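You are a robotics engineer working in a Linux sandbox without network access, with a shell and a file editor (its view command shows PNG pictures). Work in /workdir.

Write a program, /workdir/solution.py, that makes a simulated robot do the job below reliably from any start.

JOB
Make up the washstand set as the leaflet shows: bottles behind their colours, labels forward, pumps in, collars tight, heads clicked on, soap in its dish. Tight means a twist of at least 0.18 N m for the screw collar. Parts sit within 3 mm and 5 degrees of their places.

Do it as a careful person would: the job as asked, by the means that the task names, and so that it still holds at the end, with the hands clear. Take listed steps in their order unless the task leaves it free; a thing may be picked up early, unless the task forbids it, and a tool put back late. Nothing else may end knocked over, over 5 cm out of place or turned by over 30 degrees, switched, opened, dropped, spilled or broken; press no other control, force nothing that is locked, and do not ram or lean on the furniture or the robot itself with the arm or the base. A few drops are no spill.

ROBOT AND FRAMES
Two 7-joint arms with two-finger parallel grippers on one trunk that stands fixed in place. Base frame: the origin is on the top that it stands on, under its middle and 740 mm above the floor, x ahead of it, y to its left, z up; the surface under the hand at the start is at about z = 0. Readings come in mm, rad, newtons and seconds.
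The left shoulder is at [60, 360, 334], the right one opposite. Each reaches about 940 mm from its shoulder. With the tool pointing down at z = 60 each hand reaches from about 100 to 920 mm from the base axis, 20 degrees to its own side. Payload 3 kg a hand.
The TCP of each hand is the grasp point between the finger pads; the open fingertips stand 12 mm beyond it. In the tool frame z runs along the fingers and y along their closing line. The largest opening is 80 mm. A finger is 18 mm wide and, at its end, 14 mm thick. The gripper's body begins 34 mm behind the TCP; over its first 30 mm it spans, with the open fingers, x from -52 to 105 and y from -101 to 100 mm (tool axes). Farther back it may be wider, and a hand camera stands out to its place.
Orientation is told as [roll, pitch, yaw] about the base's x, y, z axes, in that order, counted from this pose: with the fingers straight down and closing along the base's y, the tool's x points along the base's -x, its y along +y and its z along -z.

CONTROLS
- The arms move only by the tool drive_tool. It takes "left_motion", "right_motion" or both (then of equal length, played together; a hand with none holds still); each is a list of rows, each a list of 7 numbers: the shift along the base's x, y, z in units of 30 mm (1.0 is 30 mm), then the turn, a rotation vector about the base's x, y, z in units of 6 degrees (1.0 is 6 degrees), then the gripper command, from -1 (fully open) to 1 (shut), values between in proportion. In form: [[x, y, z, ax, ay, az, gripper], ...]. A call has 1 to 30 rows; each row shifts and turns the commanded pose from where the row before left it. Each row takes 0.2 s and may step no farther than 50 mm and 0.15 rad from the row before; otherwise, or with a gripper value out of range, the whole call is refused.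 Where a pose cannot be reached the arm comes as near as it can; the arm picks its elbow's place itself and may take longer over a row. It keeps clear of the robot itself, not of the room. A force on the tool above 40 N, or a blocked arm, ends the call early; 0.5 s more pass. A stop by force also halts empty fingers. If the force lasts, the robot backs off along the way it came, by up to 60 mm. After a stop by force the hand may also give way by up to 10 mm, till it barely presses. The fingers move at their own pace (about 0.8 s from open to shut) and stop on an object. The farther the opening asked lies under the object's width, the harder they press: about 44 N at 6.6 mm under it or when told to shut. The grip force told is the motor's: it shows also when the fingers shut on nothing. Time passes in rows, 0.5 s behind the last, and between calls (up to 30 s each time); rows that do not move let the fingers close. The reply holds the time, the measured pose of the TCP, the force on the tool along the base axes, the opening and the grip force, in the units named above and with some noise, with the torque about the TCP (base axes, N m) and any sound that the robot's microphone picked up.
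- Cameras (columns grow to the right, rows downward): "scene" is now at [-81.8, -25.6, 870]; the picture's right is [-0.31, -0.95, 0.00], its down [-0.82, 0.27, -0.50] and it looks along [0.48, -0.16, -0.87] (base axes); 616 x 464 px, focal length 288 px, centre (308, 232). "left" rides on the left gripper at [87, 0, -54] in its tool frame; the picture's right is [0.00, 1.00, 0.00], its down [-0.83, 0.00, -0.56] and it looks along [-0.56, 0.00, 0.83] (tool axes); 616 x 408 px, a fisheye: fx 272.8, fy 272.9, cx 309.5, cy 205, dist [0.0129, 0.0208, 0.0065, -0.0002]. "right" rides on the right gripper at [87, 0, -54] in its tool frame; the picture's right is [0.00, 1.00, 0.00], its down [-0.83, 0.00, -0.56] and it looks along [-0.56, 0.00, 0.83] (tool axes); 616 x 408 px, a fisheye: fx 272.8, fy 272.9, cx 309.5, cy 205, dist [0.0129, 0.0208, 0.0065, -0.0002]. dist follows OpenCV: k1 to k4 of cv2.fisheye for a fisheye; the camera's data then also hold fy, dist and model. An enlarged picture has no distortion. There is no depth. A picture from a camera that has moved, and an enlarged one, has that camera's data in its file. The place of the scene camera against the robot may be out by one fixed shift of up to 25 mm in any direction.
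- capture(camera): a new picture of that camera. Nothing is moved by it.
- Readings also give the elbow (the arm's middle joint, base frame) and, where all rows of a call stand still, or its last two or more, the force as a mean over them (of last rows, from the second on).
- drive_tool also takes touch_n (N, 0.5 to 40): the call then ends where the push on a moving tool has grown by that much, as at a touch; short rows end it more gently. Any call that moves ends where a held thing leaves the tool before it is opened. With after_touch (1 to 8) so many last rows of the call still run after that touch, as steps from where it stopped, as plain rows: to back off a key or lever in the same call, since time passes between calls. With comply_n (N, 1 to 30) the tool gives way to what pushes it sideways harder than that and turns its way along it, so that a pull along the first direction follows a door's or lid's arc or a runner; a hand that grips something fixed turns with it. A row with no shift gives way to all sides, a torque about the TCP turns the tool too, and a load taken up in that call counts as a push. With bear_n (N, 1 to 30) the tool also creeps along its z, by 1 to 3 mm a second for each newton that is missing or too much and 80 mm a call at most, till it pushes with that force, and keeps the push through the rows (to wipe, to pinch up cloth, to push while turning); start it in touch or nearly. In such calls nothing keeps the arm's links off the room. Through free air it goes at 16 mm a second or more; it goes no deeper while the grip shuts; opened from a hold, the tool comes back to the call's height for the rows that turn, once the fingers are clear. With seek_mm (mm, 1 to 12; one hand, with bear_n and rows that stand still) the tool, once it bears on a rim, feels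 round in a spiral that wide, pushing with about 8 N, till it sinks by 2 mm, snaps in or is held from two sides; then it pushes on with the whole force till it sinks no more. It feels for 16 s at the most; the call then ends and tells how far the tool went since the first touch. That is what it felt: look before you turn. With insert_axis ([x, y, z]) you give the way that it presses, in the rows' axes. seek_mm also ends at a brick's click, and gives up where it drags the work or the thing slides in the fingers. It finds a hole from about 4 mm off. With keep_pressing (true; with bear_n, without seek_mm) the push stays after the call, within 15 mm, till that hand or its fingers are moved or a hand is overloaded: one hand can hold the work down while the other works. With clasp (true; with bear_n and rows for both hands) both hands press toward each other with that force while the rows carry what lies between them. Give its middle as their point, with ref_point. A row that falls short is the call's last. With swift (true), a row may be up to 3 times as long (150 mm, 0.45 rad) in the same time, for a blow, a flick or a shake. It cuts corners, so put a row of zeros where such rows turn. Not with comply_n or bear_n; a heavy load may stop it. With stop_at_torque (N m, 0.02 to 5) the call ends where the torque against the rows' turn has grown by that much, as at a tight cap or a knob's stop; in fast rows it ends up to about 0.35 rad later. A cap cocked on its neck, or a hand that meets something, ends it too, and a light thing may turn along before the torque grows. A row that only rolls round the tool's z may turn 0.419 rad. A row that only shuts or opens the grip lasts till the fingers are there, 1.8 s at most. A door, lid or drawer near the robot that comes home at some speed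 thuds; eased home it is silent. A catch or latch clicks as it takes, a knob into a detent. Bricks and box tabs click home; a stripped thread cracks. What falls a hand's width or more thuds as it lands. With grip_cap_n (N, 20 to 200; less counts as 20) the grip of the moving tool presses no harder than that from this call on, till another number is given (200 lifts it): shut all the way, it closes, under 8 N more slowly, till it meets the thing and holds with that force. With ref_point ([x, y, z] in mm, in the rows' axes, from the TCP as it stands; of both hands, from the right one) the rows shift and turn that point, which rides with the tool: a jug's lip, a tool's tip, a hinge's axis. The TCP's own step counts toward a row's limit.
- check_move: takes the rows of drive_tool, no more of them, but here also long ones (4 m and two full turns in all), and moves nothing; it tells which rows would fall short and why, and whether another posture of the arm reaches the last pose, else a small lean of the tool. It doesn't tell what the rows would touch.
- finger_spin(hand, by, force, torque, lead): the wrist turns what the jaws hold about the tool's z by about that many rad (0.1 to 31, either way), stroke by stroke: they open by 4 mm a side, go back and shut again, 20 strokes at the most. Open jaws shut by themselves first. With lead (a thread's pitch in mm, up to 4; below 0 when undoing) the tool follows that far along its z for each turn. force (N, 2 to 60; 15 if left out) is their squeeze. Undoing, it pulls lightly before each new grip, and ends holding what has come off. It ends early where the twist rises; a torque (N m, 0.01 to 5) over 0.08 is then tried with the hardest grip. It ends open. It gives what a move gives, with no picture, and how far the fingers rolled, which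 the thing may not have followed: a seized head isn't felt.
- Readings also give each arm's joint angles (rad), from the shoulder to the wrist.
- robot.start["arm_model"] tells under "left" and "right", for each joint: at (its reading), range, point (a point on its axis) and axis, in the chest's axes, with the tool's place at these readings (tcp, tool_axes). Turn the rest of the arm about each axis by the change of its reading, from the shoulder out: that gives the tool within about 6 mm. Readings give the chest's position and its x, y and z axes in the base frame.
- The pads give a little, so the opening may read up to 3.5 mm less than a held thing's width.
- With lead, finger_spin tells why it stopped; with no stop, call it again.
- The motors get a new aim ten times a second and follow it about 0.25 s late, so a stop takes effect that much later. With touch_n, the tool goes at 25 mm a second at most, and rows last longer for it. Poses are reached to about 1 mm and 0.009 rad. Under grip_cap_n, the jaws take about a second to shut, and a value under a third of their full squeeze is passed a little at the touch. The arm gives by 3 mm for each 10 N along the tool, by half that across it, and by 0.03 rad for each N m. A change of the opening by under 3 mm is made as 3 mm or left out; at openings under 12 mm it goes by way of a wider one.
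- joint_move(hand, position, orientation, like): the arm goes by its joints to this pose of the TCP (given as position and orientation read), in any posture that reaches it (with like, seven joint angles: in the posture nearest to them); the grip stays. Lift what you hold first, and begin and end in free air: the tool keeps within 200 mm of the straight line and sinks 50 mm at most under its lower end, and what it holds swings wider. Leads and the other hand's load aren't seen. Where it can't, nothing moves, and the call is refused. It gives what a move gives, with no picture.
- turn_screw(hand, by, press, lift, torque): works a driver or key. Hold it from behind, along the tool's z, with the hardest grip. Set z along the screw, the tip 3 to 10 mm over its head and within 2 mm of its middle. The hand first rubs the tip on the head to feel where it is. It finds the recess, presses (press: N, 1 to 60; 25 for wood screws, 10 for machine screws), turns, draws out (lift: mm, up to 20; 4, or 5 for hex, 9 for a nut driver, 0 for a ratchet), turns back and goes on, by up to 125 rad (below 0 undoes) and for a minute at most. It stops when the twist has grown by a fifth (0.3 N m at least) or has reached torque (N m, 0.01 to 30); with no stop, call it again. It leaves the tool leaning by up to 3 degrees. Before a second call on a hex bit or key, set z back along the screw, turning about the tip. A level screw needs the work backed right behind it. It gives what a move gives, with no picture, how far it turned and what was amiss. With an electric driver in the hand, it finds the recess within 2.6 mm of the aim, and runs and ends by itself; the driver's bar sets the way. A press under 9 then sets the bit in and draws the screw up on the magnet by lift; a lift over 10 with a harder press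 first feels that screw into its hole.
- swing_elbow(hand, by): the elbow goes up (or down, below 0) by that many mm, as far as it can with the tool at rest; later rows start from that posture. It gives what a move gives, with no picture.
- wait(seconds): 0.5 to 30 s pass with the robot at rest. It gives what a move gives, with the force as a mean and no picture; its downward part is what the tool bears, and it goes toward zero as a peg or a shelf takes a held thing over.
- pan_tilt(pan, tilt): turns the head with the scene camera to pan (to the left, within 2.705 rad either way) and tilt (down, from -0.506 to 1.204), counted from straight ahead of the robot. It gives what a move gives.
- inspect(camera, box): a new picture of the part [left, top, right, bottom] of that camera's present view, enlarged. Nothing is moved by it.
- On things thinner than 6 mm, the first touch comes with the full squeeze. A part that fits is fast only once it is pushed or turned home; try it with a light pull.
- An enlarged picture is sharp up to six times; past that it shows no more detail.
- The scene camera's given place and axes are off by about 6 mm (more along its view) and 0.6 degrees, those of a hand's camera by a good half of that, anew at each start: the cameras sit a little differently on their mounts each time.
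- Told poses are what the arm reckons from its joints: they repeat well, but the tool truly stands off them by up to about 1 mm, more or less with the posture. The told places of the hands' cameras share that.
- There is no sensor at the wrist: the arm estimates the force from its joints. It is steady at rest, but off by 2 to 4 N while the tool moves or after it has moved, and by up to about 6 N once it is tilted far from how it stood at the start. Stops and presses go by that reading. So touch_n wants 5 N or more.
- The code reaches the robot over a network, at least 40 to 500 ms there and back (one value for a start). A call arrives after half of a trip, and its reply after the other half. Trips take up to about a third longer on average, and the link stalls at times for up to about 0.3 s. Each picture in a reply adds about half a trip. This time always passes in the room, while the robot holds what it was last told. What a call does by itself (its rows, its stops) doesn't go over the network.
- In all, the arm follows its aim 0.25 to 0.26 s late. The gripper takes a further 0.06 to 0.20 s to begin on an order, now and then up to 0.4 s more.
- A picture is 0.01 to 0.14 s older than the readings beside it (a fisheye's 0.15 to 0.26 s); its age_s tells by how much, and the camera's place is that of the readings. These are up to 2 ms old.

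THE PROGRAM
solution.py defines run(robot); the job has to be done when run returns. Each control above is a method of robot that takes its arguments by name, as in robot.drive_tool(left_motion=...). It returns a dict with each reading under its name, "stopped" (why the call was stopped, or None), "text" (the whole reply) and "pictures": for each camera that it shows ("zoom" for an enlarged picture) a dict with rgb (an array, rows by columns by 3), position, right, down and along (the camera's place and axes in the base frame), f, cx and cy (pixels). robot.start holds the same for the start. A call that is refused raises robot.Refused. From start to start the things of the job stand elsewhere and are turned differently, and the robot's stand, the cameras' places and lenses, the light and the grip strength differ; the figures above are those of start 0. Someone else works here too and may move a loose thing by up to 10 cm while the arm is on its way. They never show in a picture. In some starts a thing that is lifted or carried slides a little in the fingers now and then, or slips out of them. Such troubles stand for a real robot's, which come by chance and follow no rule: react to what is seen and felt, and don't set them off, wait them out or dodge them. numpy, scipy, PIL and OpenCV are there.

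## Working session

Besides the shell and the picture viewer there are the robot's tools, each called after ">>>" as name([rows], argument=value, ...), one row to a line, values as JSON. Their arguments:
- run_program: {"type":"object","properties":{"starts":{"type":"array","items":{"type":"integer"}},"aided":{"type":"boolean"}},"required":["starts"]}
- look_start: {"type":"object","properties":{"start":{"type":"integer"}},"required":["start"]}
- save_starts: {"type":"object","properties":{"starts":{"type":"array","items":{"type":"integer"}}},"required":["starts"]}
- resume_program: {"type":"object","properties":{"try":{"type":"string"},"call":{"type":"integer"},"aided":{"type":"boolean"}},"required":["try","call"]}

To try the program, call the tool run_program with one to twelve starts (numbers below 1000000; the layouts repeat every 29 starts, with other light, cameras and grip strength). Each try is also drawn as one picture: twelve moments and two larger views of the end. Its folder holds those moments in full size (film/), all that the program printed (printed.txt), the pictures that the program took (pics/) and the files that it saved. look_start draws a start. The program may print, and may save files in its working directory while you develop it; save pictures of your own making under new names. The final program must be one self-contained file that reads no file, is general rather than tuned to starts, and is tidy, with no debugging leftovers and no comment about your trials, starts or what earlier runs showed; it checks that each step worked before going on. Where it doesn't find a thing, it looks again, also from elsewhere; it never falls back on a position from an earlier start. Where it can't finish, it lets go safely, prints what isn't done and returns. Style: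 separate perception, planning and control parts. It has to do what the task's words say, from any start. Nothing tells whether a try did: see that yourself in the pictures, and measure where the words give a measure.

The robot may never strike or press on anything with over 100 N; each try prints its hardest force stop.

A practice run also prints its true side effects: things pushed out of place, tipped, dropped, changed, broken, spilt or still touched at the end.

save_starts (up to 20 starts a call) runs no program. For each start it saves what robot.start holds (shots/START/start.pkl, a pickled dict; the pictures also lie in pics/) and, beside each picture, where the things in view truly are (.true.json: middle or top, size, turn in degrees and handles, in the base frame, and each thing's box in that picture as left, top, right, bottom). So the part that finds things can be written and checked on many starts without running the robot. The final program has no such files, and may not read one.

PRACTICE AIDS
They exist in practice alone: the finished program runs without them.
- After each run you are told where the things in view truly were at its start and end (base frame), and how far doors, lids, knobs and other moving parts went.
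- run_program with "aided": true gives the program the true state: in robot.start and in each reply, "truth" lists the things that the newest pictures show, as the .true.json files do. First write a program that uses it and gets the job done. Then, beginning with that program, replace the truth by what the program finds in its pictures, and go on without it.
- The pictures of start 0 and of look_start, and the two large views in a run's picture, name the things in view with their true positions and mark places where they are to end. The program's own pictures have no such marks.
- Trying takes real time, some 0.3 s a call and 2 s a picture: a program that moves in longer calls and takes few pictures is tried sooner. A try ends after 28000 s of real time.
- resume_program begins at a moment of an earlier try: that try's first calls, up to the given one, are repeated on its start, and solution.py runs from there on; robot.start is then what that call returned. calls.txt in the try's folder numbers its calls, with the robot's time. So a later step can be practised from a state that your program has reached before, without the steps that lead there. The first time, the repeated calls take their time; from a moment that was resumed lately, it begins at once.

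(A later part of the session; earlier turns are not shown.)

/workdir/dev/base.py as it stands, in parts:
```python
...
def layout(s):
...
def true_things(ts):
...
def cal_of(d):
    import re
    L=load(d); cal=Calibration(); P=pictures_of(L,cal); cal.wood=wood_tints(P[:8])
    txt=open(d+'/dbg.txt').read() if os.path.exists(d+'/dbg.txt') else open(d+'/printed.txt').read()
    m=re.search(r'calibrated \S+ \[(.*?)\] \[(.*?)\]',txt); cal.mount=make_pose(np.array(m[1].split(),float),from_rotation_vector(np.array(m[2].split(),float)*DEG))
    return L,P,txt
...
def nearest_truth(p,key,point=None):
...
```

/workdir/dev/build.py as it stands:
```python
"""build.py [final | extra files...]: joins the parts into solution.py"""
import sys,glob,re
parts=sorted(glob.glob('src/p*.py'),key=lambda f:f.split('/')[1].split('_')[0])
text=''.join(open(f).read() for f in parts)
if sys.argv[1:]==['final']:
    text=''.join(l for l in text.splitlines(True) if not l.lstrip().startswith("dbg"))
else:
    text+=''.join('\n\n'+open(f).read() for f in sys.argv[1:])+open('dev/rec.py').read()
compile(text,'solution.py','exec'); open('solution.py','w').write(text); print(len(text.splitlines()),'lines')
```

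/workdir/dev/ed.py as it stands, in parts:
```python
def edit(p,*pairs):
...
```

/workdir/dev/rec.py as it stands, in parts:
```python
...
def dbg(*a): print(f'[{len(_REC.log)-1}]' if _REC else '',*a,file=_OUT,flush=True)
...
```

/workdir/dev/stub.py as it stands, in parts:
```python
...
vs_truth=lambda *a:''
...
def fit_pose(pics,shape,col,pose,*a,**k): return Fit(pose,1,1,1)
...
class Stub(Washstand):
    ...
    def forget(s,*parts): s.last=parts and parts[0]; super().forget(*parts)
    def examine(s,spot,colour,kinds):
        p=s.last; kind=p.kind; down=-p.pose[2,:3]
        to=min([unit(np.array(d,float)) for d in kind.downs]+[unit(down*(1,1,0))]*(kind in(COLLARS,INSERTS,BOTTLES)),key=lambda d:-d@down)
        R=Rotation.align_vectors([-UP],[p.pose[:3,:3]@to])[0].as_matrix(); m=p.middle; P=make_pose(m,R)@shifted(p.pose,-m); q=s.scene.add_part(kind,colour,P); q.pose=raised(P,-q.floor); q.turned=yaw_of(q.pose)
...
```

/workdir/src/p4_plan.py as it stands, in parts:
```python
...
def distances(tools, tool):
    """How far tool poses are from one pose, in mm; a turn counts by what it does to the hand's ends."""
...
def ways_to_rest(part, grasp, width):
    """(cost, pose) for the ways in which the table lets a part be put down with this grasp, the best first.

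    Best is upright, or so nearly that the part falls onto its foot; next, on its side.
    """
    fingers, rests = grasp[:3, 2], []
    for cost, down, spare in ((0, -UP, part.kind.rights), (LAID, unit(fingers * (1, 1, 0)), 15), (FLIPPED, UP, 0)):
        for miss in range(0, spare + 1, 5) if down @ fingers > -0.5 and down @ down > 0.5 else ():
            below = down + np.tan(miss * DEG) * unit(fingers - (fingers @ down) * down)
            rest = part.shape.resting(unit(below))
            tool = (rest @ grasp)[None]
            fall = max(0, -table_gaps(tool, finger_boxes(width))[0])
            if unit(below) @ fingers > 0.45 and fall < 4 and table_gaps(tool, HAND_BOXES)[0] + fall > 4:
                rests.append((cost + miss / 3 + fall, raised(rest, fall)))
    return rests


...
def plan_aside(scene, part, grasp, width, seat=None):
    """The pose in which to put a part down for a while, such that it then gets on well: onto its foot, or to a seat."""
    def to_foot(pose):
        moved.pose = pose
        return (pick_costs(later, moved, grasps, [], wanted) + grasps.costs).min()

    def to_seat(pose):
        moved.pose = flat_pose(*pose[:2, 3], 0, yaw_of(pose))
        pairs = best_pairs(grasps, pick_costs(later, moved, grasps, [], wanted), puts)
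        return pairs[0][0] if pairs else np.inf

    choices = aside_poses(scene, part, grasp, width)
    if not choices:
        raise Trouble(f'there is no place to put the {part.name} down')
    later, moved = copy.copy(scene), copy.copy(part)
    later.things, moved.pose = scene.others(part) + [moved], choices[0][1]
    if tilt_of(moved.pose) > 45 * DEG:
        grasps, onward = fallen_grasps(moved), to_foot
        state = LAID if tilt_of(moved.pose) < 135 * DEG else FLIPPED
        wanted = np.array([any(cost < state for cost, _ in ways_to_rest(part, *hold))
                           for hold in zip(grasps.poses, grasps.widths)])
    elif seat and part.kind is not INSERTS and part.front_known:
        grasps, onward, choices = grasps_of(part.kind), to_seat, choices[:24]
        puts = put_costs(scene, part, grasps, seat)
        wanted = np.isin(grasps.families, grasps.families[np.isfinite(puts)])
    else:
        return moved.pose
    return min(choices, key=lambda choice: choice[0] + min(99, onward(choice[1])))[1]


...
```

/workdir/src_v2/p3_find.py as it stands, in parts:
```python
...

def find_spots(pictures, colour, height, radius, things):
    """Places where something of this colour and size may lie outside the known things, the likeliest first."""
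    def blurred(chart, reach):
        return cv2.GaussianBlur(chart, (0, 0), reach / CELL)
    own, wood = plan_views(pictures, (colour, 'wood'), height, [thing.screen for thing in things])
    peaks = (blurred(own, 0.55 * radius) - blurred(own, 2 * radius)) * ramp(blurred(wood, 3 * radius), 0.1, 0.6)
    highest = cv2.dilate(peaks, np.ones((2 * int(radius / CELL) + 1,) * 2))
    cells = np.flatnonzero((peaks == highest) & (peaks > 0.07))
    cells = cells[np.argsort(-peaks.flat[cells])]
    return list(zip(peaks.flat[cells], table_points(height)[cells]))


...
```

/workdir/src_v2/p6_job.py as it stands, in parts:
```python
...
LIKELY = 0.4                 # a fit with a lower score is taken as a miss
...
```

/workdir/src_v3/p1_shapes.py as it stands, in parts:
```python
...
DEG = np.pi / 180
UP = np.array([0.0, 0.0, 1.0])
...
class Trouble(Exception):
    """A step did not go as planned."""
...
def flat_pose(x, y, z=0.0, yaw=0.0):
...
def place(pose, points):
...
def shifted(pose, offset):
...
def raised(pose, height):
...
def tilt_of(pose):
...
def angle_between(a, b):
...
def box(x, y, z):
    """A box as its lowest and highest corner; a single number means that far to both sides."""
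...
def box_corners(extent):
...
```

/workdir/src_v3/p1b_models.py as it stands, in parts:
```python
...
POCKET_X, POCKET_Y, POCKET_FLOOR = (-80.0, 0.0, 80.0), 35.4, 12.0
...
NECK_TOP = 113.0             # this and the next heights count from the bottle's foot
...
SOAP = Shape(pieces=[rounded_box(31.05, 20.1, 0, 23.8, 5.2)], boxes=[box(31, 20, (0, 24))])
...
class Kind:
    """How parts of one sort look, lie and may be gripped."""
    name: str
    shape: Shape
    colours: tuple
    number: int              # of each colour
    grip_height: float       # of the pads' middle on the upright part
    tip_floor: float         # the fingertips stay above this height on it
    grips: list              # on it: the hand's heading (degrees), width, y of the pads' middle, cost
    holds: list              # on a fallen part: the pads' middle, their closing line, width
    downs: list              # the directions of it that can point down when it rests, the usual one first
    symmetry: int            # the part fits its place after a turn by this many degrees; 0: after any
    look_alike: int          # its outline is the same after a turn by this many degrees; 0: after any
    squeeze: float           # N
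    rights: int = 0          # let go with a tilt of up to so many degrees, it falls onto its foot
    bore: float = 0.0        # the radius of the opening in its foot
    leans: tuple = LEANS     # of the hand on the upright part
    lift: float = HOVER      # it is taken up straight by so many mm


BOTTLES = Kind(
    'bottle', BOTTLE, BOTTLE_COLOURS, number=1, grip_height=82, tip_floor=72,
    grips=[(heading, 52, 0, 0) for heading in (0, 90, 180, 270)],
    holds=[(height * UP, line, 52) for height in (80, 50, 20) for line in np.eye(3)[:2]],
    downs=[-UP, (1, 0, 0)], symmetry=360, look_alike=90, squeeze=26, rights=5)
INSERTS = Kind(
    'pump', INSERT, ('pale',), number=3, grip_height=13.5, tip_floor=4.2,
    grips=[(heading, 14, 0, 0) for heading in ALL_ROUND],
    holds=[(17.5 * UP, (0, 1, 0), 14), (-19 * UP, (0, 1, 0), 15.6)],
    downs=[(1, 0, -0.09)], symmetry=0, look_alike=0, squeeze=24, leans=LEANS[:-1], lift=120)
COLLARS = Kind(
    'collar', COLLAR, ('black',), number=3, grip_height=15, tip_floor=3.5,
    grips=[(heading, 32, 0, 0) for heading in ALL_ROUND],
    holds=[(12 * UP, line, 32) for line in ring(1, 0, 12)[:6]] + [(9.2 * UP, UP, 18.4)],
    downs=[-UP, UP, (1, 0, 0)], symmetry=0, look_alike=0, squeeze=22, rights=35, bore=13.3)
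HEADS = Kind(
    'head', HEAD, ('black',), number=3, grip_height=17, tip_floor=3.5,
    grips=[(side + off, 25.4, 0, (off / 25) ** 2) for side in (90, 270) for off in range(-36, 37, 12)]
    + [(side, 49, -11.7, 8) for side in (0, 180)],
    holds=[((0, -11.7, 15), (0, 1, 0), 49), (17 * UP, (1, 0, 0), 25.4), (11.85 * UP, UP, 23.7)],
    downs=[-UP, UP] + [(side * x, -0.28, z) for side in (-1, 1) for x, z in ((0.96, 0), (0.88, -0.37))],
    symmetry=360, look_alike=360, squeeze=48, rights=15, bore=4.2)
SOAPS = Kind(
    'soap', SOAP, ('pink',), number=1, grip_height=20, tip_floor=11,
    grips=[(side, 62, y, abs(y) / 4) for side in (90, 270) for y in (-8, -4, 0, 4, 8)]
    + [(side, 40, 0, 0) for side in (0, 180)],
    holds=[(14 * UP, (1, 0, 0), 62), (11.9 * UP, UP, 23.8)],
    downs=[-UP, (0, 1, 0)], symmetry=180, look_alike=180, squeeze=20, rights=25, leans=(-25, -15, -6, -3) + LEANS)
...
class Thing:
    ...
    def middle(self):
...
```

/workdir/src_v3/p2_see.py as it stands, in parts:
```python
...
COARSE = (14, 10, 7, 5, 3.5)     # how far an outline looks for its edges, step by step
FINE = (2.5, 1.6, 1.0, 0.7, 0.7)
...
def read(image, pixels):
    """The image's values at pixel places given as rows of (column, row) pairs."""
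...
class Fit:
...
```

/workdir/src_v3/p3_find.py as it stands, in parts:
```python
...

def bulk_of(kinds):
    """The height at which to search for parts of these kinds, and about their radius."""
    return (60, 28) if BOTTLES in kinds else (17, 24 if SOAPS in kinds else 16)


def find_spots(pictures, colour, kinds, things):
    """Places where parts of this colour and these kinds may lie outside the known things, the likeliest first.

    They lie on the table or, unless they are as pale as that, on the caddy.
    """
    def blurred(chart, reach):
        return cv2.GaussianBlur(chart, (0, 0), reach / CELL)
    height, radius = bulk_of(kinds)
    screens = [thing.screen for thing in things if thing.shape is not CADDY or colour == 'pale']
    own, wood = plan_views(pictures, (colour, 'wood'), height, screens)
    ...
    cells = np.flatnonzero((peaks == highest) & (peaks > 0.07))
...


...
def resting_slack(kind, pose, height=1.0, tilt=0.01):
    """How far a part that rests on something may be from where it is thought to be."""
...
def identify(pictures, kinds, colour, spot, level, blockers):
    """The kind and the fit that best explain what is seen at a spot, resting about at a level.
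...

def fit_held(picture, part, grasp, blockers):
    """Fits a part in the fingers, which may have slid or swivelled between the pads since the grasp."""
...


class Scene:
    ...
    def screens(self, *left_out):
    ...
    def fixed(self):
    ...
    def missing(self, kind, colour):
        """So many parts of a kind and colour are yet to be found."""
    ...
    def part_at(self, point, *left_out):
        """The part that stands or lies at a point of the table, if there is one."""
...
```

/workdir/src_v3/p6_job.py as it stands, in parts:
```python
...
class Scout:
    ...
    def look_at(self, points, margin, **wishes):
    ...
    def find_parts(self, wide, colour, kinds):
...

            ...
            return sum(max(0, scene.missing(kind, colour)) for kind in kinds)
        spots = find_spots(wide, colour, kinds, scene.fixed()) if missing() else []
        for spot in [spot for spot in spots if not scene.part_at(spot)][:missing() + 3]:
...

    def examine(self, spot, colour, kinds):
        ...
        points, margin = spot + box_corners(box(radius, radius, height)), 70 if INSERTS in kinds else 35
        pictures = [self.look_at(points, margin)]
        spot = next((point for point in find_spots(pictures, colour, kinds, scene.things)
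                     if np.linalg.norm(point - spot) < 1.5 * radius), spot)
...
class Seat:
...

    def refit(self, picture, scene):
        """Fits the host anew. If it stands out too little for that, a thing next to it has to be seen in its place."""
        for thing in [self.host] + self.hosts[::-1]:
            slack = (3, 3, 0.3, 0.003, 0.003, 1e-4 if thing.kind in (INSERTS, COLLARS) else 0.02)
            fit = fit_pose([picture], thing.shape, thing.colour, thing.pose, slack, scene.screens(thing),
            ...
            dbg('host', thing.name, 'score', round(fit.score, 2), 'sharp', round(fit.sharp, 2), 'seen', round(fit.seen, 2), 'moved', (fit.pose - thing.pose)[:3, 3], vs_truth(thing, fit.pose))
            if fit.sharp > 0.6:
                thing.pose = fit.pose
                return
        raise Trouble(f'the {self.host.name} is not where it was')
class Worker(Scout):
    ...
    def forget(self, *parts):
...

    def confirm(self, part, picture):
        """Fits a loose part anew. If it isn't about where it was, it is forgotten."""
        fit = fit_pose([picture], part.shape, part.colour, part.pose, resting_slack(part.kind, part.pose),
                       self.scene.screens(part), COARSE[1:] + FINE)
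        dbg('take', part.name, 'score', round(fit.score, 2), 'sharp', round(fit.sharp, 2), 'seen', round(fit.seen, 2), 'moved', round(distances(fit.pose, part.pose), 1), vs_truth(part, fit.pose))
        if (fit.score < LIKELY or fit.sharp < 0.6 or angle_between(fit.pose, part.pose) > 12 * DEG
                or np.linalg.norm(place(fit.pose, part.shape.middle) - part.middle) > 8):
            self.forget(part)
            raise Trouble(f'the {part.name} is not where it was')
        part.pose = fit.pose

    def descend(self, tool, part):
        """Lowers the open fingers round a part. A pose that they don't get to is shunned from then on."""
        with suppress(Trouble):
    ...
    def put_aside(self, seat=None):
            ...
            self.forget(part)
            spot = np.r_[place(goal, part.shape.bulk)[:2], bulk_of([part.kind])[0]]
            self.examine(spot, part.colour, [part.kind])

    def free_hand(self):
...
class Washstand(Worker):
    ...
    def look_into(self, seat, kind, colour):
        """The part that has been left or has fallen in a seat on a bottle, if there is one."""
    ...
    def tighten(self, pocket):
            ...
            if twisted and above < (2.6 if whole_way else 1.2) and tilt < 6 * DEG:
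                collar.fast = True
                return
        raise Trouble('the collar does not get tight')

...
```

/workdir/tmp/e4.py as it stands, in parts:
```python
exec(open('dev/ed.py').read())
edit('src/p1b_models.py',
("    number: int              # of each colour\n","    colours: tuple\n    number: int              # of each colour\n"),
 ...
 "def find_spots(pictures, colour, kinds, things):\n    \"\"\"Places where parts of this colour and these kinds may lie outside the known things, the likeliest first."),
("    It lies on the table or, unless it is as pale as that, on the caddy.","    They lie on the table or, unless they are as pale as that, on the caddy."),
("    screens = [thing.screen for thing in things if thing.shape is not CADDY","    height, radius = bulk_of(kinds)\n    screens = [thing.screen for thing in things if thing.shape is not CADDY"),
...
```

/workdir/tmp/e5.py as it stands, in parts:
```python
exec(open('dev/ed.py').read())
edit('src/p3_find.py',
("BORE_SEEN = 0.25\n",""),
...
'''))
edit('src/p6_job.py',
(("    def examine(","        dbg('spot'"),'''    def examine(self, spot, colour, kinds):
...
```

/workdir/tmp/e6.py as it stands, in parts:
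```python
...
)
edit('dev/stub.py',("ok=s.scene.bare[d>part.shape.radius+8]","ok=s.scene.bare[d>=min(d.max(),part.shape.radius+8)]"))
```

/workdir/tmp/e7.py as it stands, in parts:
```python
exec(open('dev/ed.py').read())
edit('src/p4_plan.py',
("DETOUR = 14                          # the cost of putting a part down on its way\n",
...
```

View /workdir/tmp/v.png

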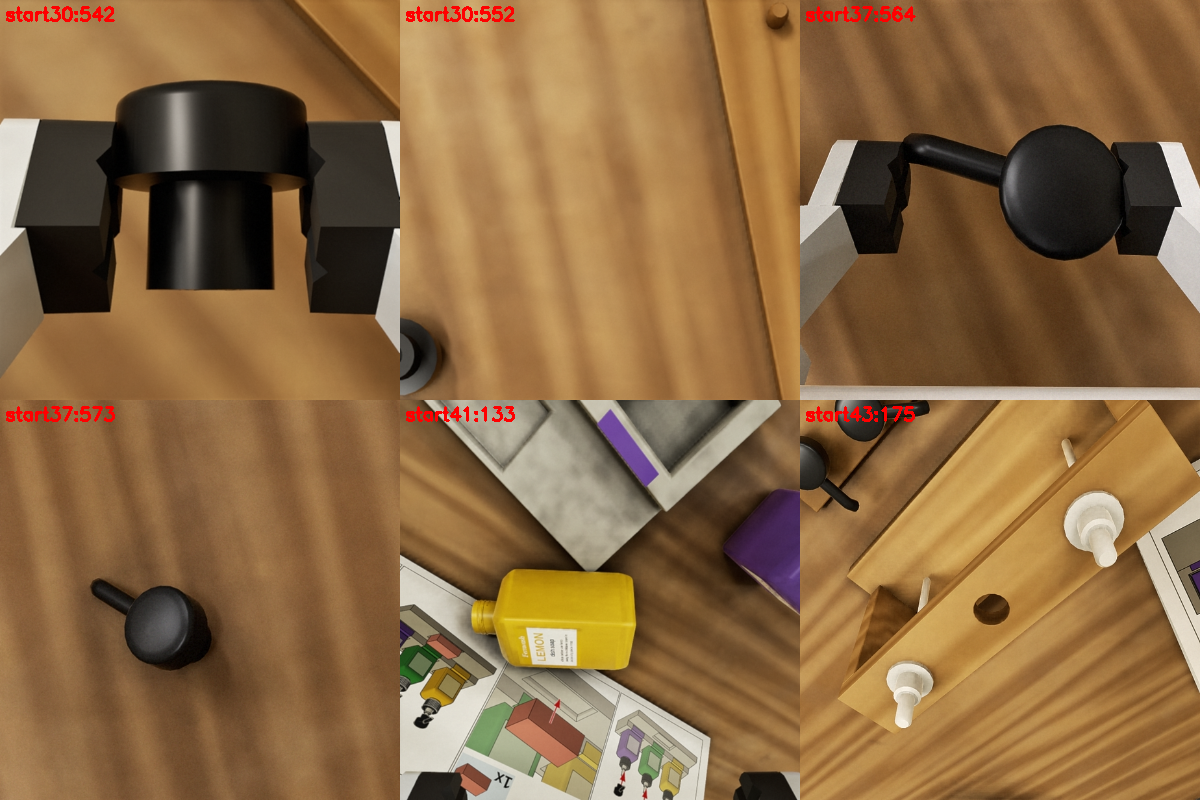

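```bash
cd /workdir && f(){ echo "=== $1 $2"; grep -v "scene:\|caddy again\|stroke \|PUSH -" runs/029_start$1/dbg.txt | grep -m1 -B$3 -A$4 "$2" | cut -c1-175; }; f 39 "held thing left" 5 22; f 35 "soap is not where" 4 9; f 35 "spout does not" 3 6
```

```text
=== 39 held thing left
[365] strokes of 120 lean 0
[409] check collar score 0.75 sharp 0.99 seen 0.62 shift [-0.05 -0.6  -0.03] tilt 2.9 spin -0.0 |err [-0.7  0.3  0.2] tilt 2.9/0
[409] == head cost 2.5 lean 0 t 800.0  
[413] take head score 0.95 sharp 0.97 seen 1.0 moved 2.8 |err [-1.4  0.8 -0.2] yaw -0.6 tilt 0.0/0
[417] width 24.7 25.4 37.7
[419] drive_tool: stopped in row 5 (right hand): the held thing left the tool; the commanded pose is now the measured one
[419] TROUBLE the move was stopped: stopped in row 5 (right hand): the held thing left the tool; the commanded pose is now the measured one
[442] spot black 0 [ 368. -164.   17.] head 0.44 0.59 0.75 63 |err [-150.3  206.9   25.5] yaw 5.6 tilt 62.8/0
[446] spot black 0 [ 404. -236.   17.] collar 0.57 0.64 0.61 103 |err [-12.5  37.2 -78.3] tilt 102.8/0
[449] spot black 0 [ 632. -456.   17.] head 0.88 0.95 1.0 0 |err [-0.7  0.5 -0.9] yaw -0.3 tilt 0.0/0
[449] == head cost 3.8 lean 0 t 853.6  
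[452] take head score 0.94 sharp 0.92 seen 1.0 moved 1.7 |err [-1.2  0.5 -0. ] yaw -0.5 tilt 0.0/0
[455] width 24.7 25.4 38.6
[460] drive_tool: heard: thud
[462] DROP head (np.float64(424.0), np.float64(-520.0), 0) 164
[464] TROUBLE the head has left the fingers
[486] spot black 0 [ 368. -164.   17.] collar 0.47 0.73 0.66 93 |err [ 24.2 -22.8 -68.8] tilt 93.3/0
[489] spot black 0 [ 428. -536.   17.] head 0.77 0.72 1.0 0 |err [ 0.6 -3.1 -0.5] yaw -0.1 tilt 0.0/28
[489] == head cost 4.9 lean 0 t 912.2  
[493] take head score 0.79 sharp 0.69 seen 1.0 moved 20.4 |err [ 0.8  3.  -0.1] yaw -4.2 tilt 0.0/28
[496] width 25.7 25.4 37.6
[502] held head score 0.75 sharp 0.75 seen 0.74 slip [-0.55  1.87  3.62] 6.8 |err [-3.2 -1.   2. ] yaw -3.8 tilt 6.8/28
[502] host pump score 0.97 sharp 1.0 seen 0.25 moved [-0.42  0.8   0.  ] |err [-0.2  0.1  0.6] tilt 0.4/0
[504] held head score 0.73 sharp 0.8 seen 0.74 slip [-0.1   2.42 -0.14] 8.6 |err [-4.8 -1.7 -0.9] yaw -2.1 tilt 8.5/22
[504] host pump score 0.9 sharp 0.84 seen 0.24 moved [0.07 0.27 0.02] |err [-0.1  0.3  0.6] tilt 0.4/0
[506] held head score 0.7 sharp 0.76 seen 0.74 slip [-0.06  0.35  0.16] 2.6 |err [-4.3 -1.1 -1.7] yaw 0.0 tilt 2.8/15
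[506] host pump score 0.65 sharp 1.0 seen 0.16 moved [ 0.06 -0.01  0.  ] |err [-0.   0.3  0.6] tilt 0.4/0
[509] touch at 8.6
=== 35 soap is not where
[615] TROUBLE the soap has left the fingers
[639] spot pink 0 [ 492. -440.   17.] soap 0.98 0.97 1.0 0 |err [-1.5 -1.   1.3] yaw 0.0 tilt 0.0/12
[639] == soap cost 19.3 lean 6 t 1317.4  
[642] take soap score 0.78 sharp 0.59 seen 1.0 moved 2.1 |err [-1.6 -1.1  2.3] yaw 0.3 tilt 0.1/12
[642] TROUBLE the soap is not where it was
[662] spot pink 0 [ 496. -440.   17.] soap 0.79 0.8 1.0 0 |err [ 1.9 -1.1 -8.3] yaw 0.2 tilt 0.0/12
[662] == soap cost 17.1 lean 0 t 1346.4 DETOUR 
[665] take soap score 0.47 sharp 0.43 seen 1.0 moved 21.4 |err [-1.5  1.7 -7.7] yaw 5.0 tilt 0.0/12
[665] TROUBLE the soap is not where it was
[685] spot pink 0 [ 496. -440.   17.] soap 0.81 0.83 1.0 0 |err [ 2.  -1.  -8.3] yaw 0.2 tilt 0.0/12
[685] == soap cost 17.1 lean 0 t 1380.9 DETOUR 
[688] take soap score 0.47 sharp 0.43 seen 1.0 moved 18.5 |err [-0.5 -3.5 -8. ] yaw -4.1 tilt 0.0/12
[688] TROUBLE the soap is not where it was
[710] spot pink 0 [ 492. -440.   17.] soap 1.0 1.0 1.0 0 |err [-1.1 -1.   1.5] yaw 0.2 tilt 0.0/12
=== 35 spout does not
[731] host caddy score 0.61 sharp 0.61 seen 0.32 moved [-0.39 -0.08 -0.07] |err [-1.4 -1.7  0.1] yaw 0.1 tilt 0.1/0
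[731] check soap score 0.98 sharp 1.0 seen 0.64 shift [ 1.52 -0.38  0.09] tilt 0.2 spin 0.0 |err [-0.3 -1.9  0.2] yaw 0.1 tilt 0.2/0
[735] check head score 0.87 sharp 0.93 seen 1.0 shift [-0.12 -0.59 -0.07] tilt 0.3 spin -0.5 |err [ 0.5 -0.5  0.6] yaw 0.0 tilt 0.3/0
[735] TROUBLE a spout does not point to the front
[759] check head score 0.86 sharp 0.99 seen 1.0 shift [-1.06 -0.95 -0.04] tilt 1.1 spin 0.5 |err [ 0.2 -1.7  0.2] yaw 0.6 tilt 1.1/0
[762] check head score 0.86 sharp 0.99 seen 1.0 shift [ 0.18 -0.61 -0.03] tilt 1.2 spin -0.3 |err [ 0.2 -2.2  0.1] yaw 0.3 tilt 1.2/0
[764] check head score 0.81 sharp 0.94 seen 1.0 shift [ 0.46 -0.89 -0.44] tilt 1.2 spin -0.3 |err [-0.4 -1.8  0.3] yaw -0.4 tilt 1.2/1
[766] check head score 0.81 sharp 0.89 seen 1.0 shift [ 0.47 -0.72 -0.23] tilt 1.3 spin -0.1 |err [-0.3 -2.3  0.2] yaw -0.2 tilt 1.3/1
[768] host caddy score 0.8 sharp 0.8 seen 0.27 moved [-0.09  0.78  0.04] |err [-1.5 -0.9  0.1] yaw 0.2 tilt 0.1/0
[768] check soap score 0.91 sharp 0.89 seen 0.82 shift [ 1.49 -0.82  0.96] tilt 0.2 spin 0.0 |err [-0.3 -1.5  1.2] yaw 0.2 tilt 0.2/0
```

```bash
cd /workdir && f(){ echo "=== $1 $2"; grep -v "scene:\|caddy again\|stroke \|PUSH -" runs/029_start$1/dbg.txt | grep -m1 -B$3 -A$4 "$2" | cut -c1-175; }; f 31 "caddy is not where" 4 4; f 31 "DROP pump" 0 6;  f 31 "cannot be gripped" 0 22; f 33 "does not go into" 18 3; f 37 "did not get down" 3 3
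```

```text
=== 31 caddy is not where
[16] leaflet 0.81
[16] caddy 0.66
[16] stand 0.89
[25] calibrated 0.49944506104328523 [ 0.37  0.07 -0.54] [ 0.14 -0.3   0.35]
[25] TROUBLE the caddy is not where it seemed to be
[39] leaflet 0.84
[39] caddy 0.74
[39] stand 0.89
[47] calibrated 0.9663805436337625 [ 0.67  0.76 -6.24] [0.68 0.   0.11]
=== 31 DROP pump
[160] DROP pump (np.float64(408.0), np.float64(-72.0), 0) 231
[162] TROUBLE the pump has left the fingers
[185] pumps [0.96, 1.0, 0.11]
[188] spot pale 0 [400.  76.  17.] pump 0.44 0.38 0.4 86 |err [ 71.2 269.7 -11.9] tilt 86.4/74
[191] spot pale 0 [ 68. 280.  17.] pump 0.32 0.3 0.27 85 |err [-266.2  466.5  -12. ] tilt 84.7/74
[196] spot pale 0 [ 692. -184.   17.] pump 0.42 0.56 1.0 88 |err [-36.9 218.8 -80.9] tilt 87.9/0
[200] spot pale 0 [ 360. -152.   17.] pump 0.74 0.86 0.98 76 |err [-1.2 -1.  -4.1] tilt 76.3/74
=== 31 cannot be gripped
[241] TROUBLE a part cannot be gripped where it is
[262] pumps [0.08, 0.15, 0.11]
[265] spot pale 0 [400.  76.  17.] pump 0.45 0.39 0.41 85 |err [ 70.9 268.3 -12. ] tilt 85.1/74
[267] spot pale 0 [ 72. 276.  17.] pump 0.27 0.36 0.44 86 |err [-279.8  432.1  -11.3] tilt 86.3/74
[271] spot pale 0 [ 692. -188.   17.] pump 0.47 0.43 0.28 86 |err [375.3  19.3 -12.2] tilt 85.5/74
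[276] spot pale 0 [ 360. -152.   17.] pump 0.78 0.89 0.97 76 |err [-0.5 -0.2 -6.8] tilt 75.6/74
[276] TROUBLE a part cannot be gripped where it is
[293] pumps [0.07, 0.11, 0.12]
[296] spot pale 0 [400.  76.  17.] pump 0.47 0.41 0.41 85 |err [ 70.5 268.8 -12.1] tilt 85.2/74
[298] spot pale 0 [ 72. 276.  17.] pump 0.27 0.37 0.43 87 |err [-281.   430.3  -11.7] tilt 87.1/74
[303] spot pale 0 [ 692. -184.   17.] pump 0.35 0.28 0.6 84 |err [374.   -1.2 -12.5] tilt 83.6/74
[308] spot pale 0 [ 360. -156.   17.] pump 0.49 0.57 0.97 81 |err [-0.7 -2.  -5.7] tilt 80.6/74
[310] in seat pump 0.31 0.4 [-3.17  1.51  5.87]
[310] TROUBLE no pale pump was found
[330] pumps [0.09, 0.14, 0.12]
[333] spot pale 0 [400.  76.  17.] pump 0.45 0.39 0.42 86 |err [ 70.8 269.3 -11.8] tilt 86.2/74
[335] spot pale 0 [ 72. 276.  17.] pump 0.27 0.36 0.44 85 |err [-279.7  431.6  -11.2] tilt 85.5/74
[339] spot pale 0 [ 692. -184.   17.] pump 0.48 0.51 0.33 85 |err [368.    2.8 -11.9] tilt 84.7/74
[343] spot pale 0 [ 360. -156.   17.] pump 0.5 0.57 0.97 79 |err [-1.1 -1.8 -4.4] tilt 79.0/74
[345] in seat pump 0.22 0.44 [-0.72  1.99  6.18]
[345] TROUBLE no pale pump was found
[364] pumps [0.13, 0.12, 0.11]
[367] spot pale 0 [400.  76.  17.] pump 0.41 0.3 0.42 87 |err [ 71.3 270.  -11.9] tilt 87.3/74
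=== 33 does not go into
[583] take head score 0.91 sharp 0.96 seen 1.0 moved 1.5 |err [1.1 0.2 0.1] yaw -0.6 tilt 0.0/0
[586] width 24.8 25.4 32.5
[591] held head score 0.99 sharp 1.0 seen 0.74 slip [-0.51  0.19  0.41] 0.4 |err [-0.2 -1.4  0.6] yaw 0.0 tilt 0.5/0
[591] host pump score 0.37 sharp 0.61 seen 0.27 moved [0.11 2.43 0.02] |err [1.8 2.2 1.6] tilt 0.5/0
[593] touch at 11.3
[595] touch at 11.5
[597] touch at 11.3
[599] touch at 11.2
[601] touch at 11.2
[603] touch at 11.2
[608] held head score 0.97 sharp 0.99 seen 0.74 slip [-0.31  0.51 -0.07] 0.9 |err [ 0.8 -0.9  0.1] yaw -0.1 tilt 0.8/0
[608] host pump score 0.4 sharp 0.82 seen 0.28 moved [0.76 0.63 0.01] |err [2.6 2.9 1.6] tilt 0.5/0
[611] touch at 11.4
[613] touch at 11.4
[615] touch at 11.2
[617] touch at 11.3
[619] touch at 11.4
[621] touch at 11.4
[624] TROUBLE the head does not go into its place
[628] held head score 0.93 sharp 0.95 seen 0.72 slip [1.26 0.1  0.35] 1.0 |err [ 1.1 -0.1  0.5] yaw -0.2 tilt 1.0/0
[629] aside head [ 504. -392.    0.] 0
[631] touch at 0.8
=== 37 did not get down
[81] == green bottle cost 12.0 lean 10 t 160.3  
[87] take green bottle score 0.95 sharp 0.94 seen 1.0 moved 1.9 |err [ 0.2  1.2 -0.5] yaw 0.4 tilt 0.3/0
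[89] drive_tool: right hand out of reach, approached as far as the arm can: row 11 (row 11: the arm would meet the robot's body; short by 5.0 mm and 0.0 rad) | stopped in row 
[89] TROUBLE the hand did not get down to the green bottle
[109] pumps [0.98, 0.98, 0.99]
[109] == green bottle cost 11.4 lean 10 t 211.6  
[114] take green bottle score 0.87 sharp 0.9 seen 1.0 moved 2.2 |err [ 0.5  0.6 -0.1] yaw 0.0 tilt 0.2/0
```

```bash
cd /workdir && cat > tmp/h1.py <<'EOF'
import re,glob,numpy as np
rows=[]
for f in sorted(glob.glob('runs/02[5-9]_*/dbg.txt')):
    L=open(f).read().splitlines(); held=None
    for i,l in enumerate(L):
        m=re.match(r'\[(\d+)\] held (\w+( bottle)?) score (\S+) sharp (\S+).*\|err \[(.*?)\]',l)
        if m: held=(m[1],m[2],np.array(m[6].split(),float))
        m=re.match(r'\[(\d+)\] host (pump|collar|\w+ bottle) score (\S+) sharp (\S+) seen (\S+) moved \[(.*?)\].*\|err \[(.*?)\].*tilt (\S+)/',l)
        if m and held and held[0]==m[1]:
            e=np.array(m[7].split(),float)-held[2]; touches=sum('touch at' in x for x in L[i+1:i+7] if 1)
            rows.append((held[1][-6:],m[2][-6:],float(m[3]),float(m[4]),float(m[5]),np.hypot(*e[:2]),np.hypot(*np.array(m[6].split(),float)[:2]),float(m[8])))
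for a,b in sorted({r[:2] for r in rows}):
    R=np.array([r[2:] for r in rows if r[:2]==(a,b)])
    for lo,hi in ((0,.45),(.45,.55),(.55,.7),(.7,1.1)):
        S=R[(R[:,0]>=lo)&(R[:,0]<hi)&(R[:,1]>.6)]
        if len(S): print(a,b,lo,len(S),'relerr med/max',np.median(S[:,3]).round(1),S[:,3].max().round(1),'moved max',S[:,4].max().round(1),'tilt max',S[:,5].max())
    print('   rejected',(R[:,1]<=.6).sum())
EOF
python3 tmp/h1.py
```

```text
collar pump 0.55 4 relerr med/max 0.5 2.9 moved max 1.9 tilt max 3.4
collar pump 0.7 84 relerr med/max 0.8 236.0 moved max 2.2 tilt max 0.6
   rejected 0
head collar 0.7 5 relerr med/max 1.0 4.1 moved max 0.6 tilt max 2.7
   rejected 0
head pump 0 2 relerr med/max 4.2 4.2 moved max 2.4 tilt max 0.5
head pump 0.55 16 relerr med/max 0.7 4.5 moved max 3.3 tilt max 0.6
head pump 0.7 64 relerr med/max 1.0 5.3 moved max 3.3 tilt max 0.6
   rejected 5
pump bottle 0.7 74 relerr med/max 0.7 2.2 moved max 2.0 tilt max 0.7
   rejected 0
```

```bash
cd /workdir && cat > tmp/e8.py <<'EOF'
exec(open('dev/ed.py').read())
edit('src/p1b_models.py',
("    downs=[-UP, UP] + [(side * x, -0.28, z) for side in (-1, 1) for x, z in ((0.96, 0), (0.88, -0.37))],",
 "    downs=[-UP, UP, (0, -0.47, -0.88), (0.96, -0.28, 0), (-0.96, -0.28, 0), (0.88, -0.28, -0.37), (-0.88, -0.28, -0.37)],"),
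("    downs=[(1, 0, -0.09)],","    downs=[(1, 0, -0.09), -UP],"),
("    number: int              # of each colour\n","    number: int              # of each colour\n    spots: list              # it is searched for as a spot at such a height and of such a radius\n"),
("BOTTLE_COLOURS, number=1,","BOTTLE_COLOURS, number=1, spots=[(60, 28)],"),
("('pale',), number=3,","('pale',), number=3, spots=[(17, 16), (108, 14)],"),
("COLLAR, ('black',), number=3,","COLLAR, ('black',), number=3, spots=[(17, 16)],"),
("HEAD, ('black',), number=3,","HEAD, ('black',), number=3, spots=COLLARS.spots,"),
("('pink',), number=1,","('pink',), number=1, spots=[(17, 24)],"),
)
edit('src/p3_find.py',
(("def bulk_of(","def find_spots("),""),
("def find_spots(pictures, colour, kinds, things):\n    \"\"\"Places where parts of this colour and these kinds may lie outside the known things, the likeliest first.",
 "def find_spots(pictures, colour, height, radius, things):\n    \"\"\"Places where something of this colour and size may lie outside the known things, the likeliest first."),
("    They lie on the table or, unless they are as pale as that, on the caddy.","    It lies on the table or, unless it is as pale as that, on the caddy."),
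("    height, radius = bulk_of(kinds)\n",""),
("def fit_held(",'''def fit_resting(picture, part, blockers):
    """Fits a loose part anew. If it doesn't suit as it was thought to rest, it may be propped up on something."""
    fits = []
    for slack in (resting_slack(part.kind, part.pose), (20, 20, 4, 0.15, 0.15, 0.3)):
        fits.append(fit_pose([picture], part.shape, part.colour, part.pose, slack, blockers, COARSE[1:] + FINE))
        if fits[0].sharp > 0.75:
            break
    return fits[-1] if fits[-1].sharp > max(0.85, fits[0].sharp + 0.15) else fits[0]


def fit_held('''),
)
edit('src/p4_plan.py',
("                rests.append((cost + miss / 3 + fall, raised(rest, fall)))",
 "                topple = place(rest, part.shape.bulk)[2] / 2 if cost else 0\n                rests.append((cost + miss / 3 + fall + topple, raised(rest, fall)))"),
("        wanted = np.array([any(cost < state for","        wanted = np.array([any(cost < state for"),
)
edit('src/p6_job.py',
(("        spots = find_spots(wide, colour, kinds","        pictures = [self.look_at(points, margin)]"),'''        for height, radius in kinds[0].spots:
            spots = find_spots(wide, colour, height, radius, scene.fixed()) if missing() else []
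            for spot in [spot for spot in spots if not scene.part_at(spot)][:missing() + min(2 + self.sweeps, 7)]:
                if missing() and not scene.part_at(spot):
                    with suppress(Trouble):
                        self.examine(spot, radius, colour, kinds)

    def examine(self, spot, radius, colour, kinds):
        """Looks closely at a spot and notes the missing part that is there. A fallen one is seen from two sides."""
        scene, height = self.scene, spot[2]
        points, margin = spot + box_corners(box(radius, radius, height)), 70 if INSERTS in kinds else 35
'''),
("find_spots(pictures, colour, kinds, scene.things)","find_spots(pictures, colour, height, radius, scene.things)"),
("""            spot = np.r_[place(goal, part.shape.bulk)[:2], bulk_of([part.kind])[0]]
            self.examine(spot, part.colour, [part.kind])
""","""            height, radius = part.kind.spots[0]
            self.examine(np.r_[place(goal, part.shape.bulk)[:2], height], radius, part.colour, [part.kind])
"""),
(("    def refit(self","            slack = (3, 3, 0.3"),'''    def refit(self, picture, scene):
        """Fits the host anew. If it stands out too little for that, it follows a thing that it is joined to."""
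        for least, thing in [(0.5, self.host)] + [(0, thing) for thing in self.hosts[::-1] or [self.host]]:
'''),
("""            if fit.sharp > 0.6:
                thing.pose = fit.pose
""","""            if fit.sharp > 0.6 and fit.score > least:
                self.host.pose = shifted(self.host.pose, (fit.pose - thing.pose)[:3, 3] * (1, 1, 0))
                thing.pose = fit.pose
"""),
(("    def confirm(self","    def descend("),'''    def confirm(self, part, picture):
        """Fits a loose part anew. It has to be about where it was; if it isn't seen, it is forgotten."""
        fit, before = fit_resting(picture, part, self.scene.screens(part)), copy.copy(part)
        dbg('take', part.name, 'score', round(fit.score, 2), 'sharp', round(fit.sharp, 2), 'seen', round(fit.seen, 2), 'moved', round(distances(fit.pose, part.pose), 1), vs_truth(part, fit.pose))
        part.pose = fit.pose
        moved = angle_between(part.pose, before.pose) > 12 * DEG or np.linalg.norm(part.middle - before.middle) > 8
        seen = fit.score > LIKELY and fit.sharp > (0.85 if moved else 0.6)
        if not seen or moved and part.kind is BOTTLES:
            self.forget(part)
        if moved or not seen:
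            raise Trouble(f'the {part.name} is not where it was')

'''),
("""                collar.fast = True
""","""                collar.fast = True
                stack[1].pose = flat_pose(*collar.middle[:2], POCKET_FLOOR + NECK_TOP)
"""),
)
edit('dev/stub.py',("def examine(s,spot,colour,kinds):","def look_into(s,*a): return None\n    def examine(s,spot,radius,colour,kinds):"),("def fit_held(","def fit_resting(p,part,*a): return Fit(part.pose,1,1,1)\ndef fit_held("))
EOF
python3 tmp/e8.py && cat > tmp/t10.py <<'EOF'
exec(open('dev/base.py').read()); import re
for d,cs in (('runs/029_start37',(573,589)),('runs/029_start30',(639,660)),('runs/029_start39',(489,)),('runs/029_start35',(642,665))):
    L,P,txt=cal_of(d)
    for c in cs:
        p=[p for p in P if p.call==c][0]
        if '35' in d:
            t=nearest_truth(p,'soap'); part=Thing('soap',SOAP,flat_pose(t['centre'][0]-1,t['centre'][1]-1,t['centre'][2]-11,t['yaw']*DEG),'pink',SOAPS); f=fit_resting(p,part,[]); print(c,t['tilt'],round(tilt_of(f.pose)/DEG),round(f.sharp,2)); continue
        spot=np.array(re.search(rf'\[{c}\] spot black 0 \[(.*?)\]',txt)[1].split(),float)
        kind,fit=identify([p],[COLLARS,HEADS],'black',spot,0,[]); print(c,kind.name,round(tilt_of(fit.pose)/DEG),f'{fit.score:.2f}/{fit.sharp:.2f}')
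L,P,txt=cal_of('runs/029_start43'); wide=[p for p in P if 155<p.call<174]; th=[t for t in true_things(layout(14)) if not t.kind]
print(find_spots(wide,'pale',108,14,th)[:5])
EOF
python3 tmp/t10.py; python3 tmp/t8.py head | cut -c1-200
```

```text
573 head 28 1.00/1.00
589 head 29 0.93/0.96
639 head 28 0.96/0.97
660 head 24 0.98/0.98
489 head 27 0.89/0.95
642 12 12 1.0
665 12 11 1.0
[[ 356.  -48.  108.]
 [ 368.  296.  108.]
 [ 288. -264.  108.]
 [  28.   16.  108.]
 [ 660. -244.  108.]]
head [0. 0. 1.] c101 w49 lean30>100 | c101 w25 lean30>100 | c101 w25 lean30>100 | c101 w49 lean30>100 | c101 w49 lean30>100 | c101 w49 lean30>100 | c101 w49 lean30>100 | c101 w49 lean30>100
head [ 0.   -0.47 -0.88] c20 w25 lean0>0 | c20 w25 lean0>0 | c20 w25 lean0>0 | c20 w25 lean0>0 | c20 w25 lean0>0 | c20 w25 lean0>0 | c20 w25 lean0>0 | c20 w25 lean0>0
head [ 0.96 -0.28  0.  ] c32 w49 lean30>10 | c33 w49 lean30>10 | c34 w49 lean25>15 | c34 w49 lean30>10 | c39 w49 lean25>15 | c34 w49 lean30>10 | c33 w49 lean30>10 | c33 w49 lean30>10
head [-0.96 -0.28  0.  ] c32 w49 lean30>10 | c33 w49 lean30>10 | c34 w49 lean30>10 | c33 w49 lean30>10 | c39 w49 lean30>10 | c33 w49 lean30>10 | c33 w49 lean30>10 | c32 w49 lean30>10
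head [ 0.88 -0.28 -0.37] c28 w49 lean20>0 | c29 w49 lean20>0 | c29 w49 lean20>0 | c29 w49 lean20>0 | c30 w49 lean20>0 | c29 w49 lean20>0 | c29 w49 lean20>0 | c29 w49 lean20>0
head [-0.88 -0.28 -0.37] c28 w49 lean20>0 | c29 w49 lean20>0 | c29 w49 lean20>0 | c29 w49 lean20>0 | c30 w49 lean20>0 | c29 w49 lean20>0 | c29 w49 lean20>0 | c29 w49 lean20>0
```

```bash
cd /workdir && python3 dev/build.py dev/truth.py && cat > dev/sum.py <<'EOF'
"""sum.py run: mishaps and troubles in short"""
import sys,glob,re
for d in sorted(glob.glob(f'runs/{int(sys.argv[1]):03d}_*')):
    t=open(d+'/printed.txt').read(); print(d[9:],'|',' / '.join(l.replace('Mishap: ','')[:60] for l in t.splitlines() if not l.startswith('calls'))[:400])
EOF
```

```text
2496 lines
```

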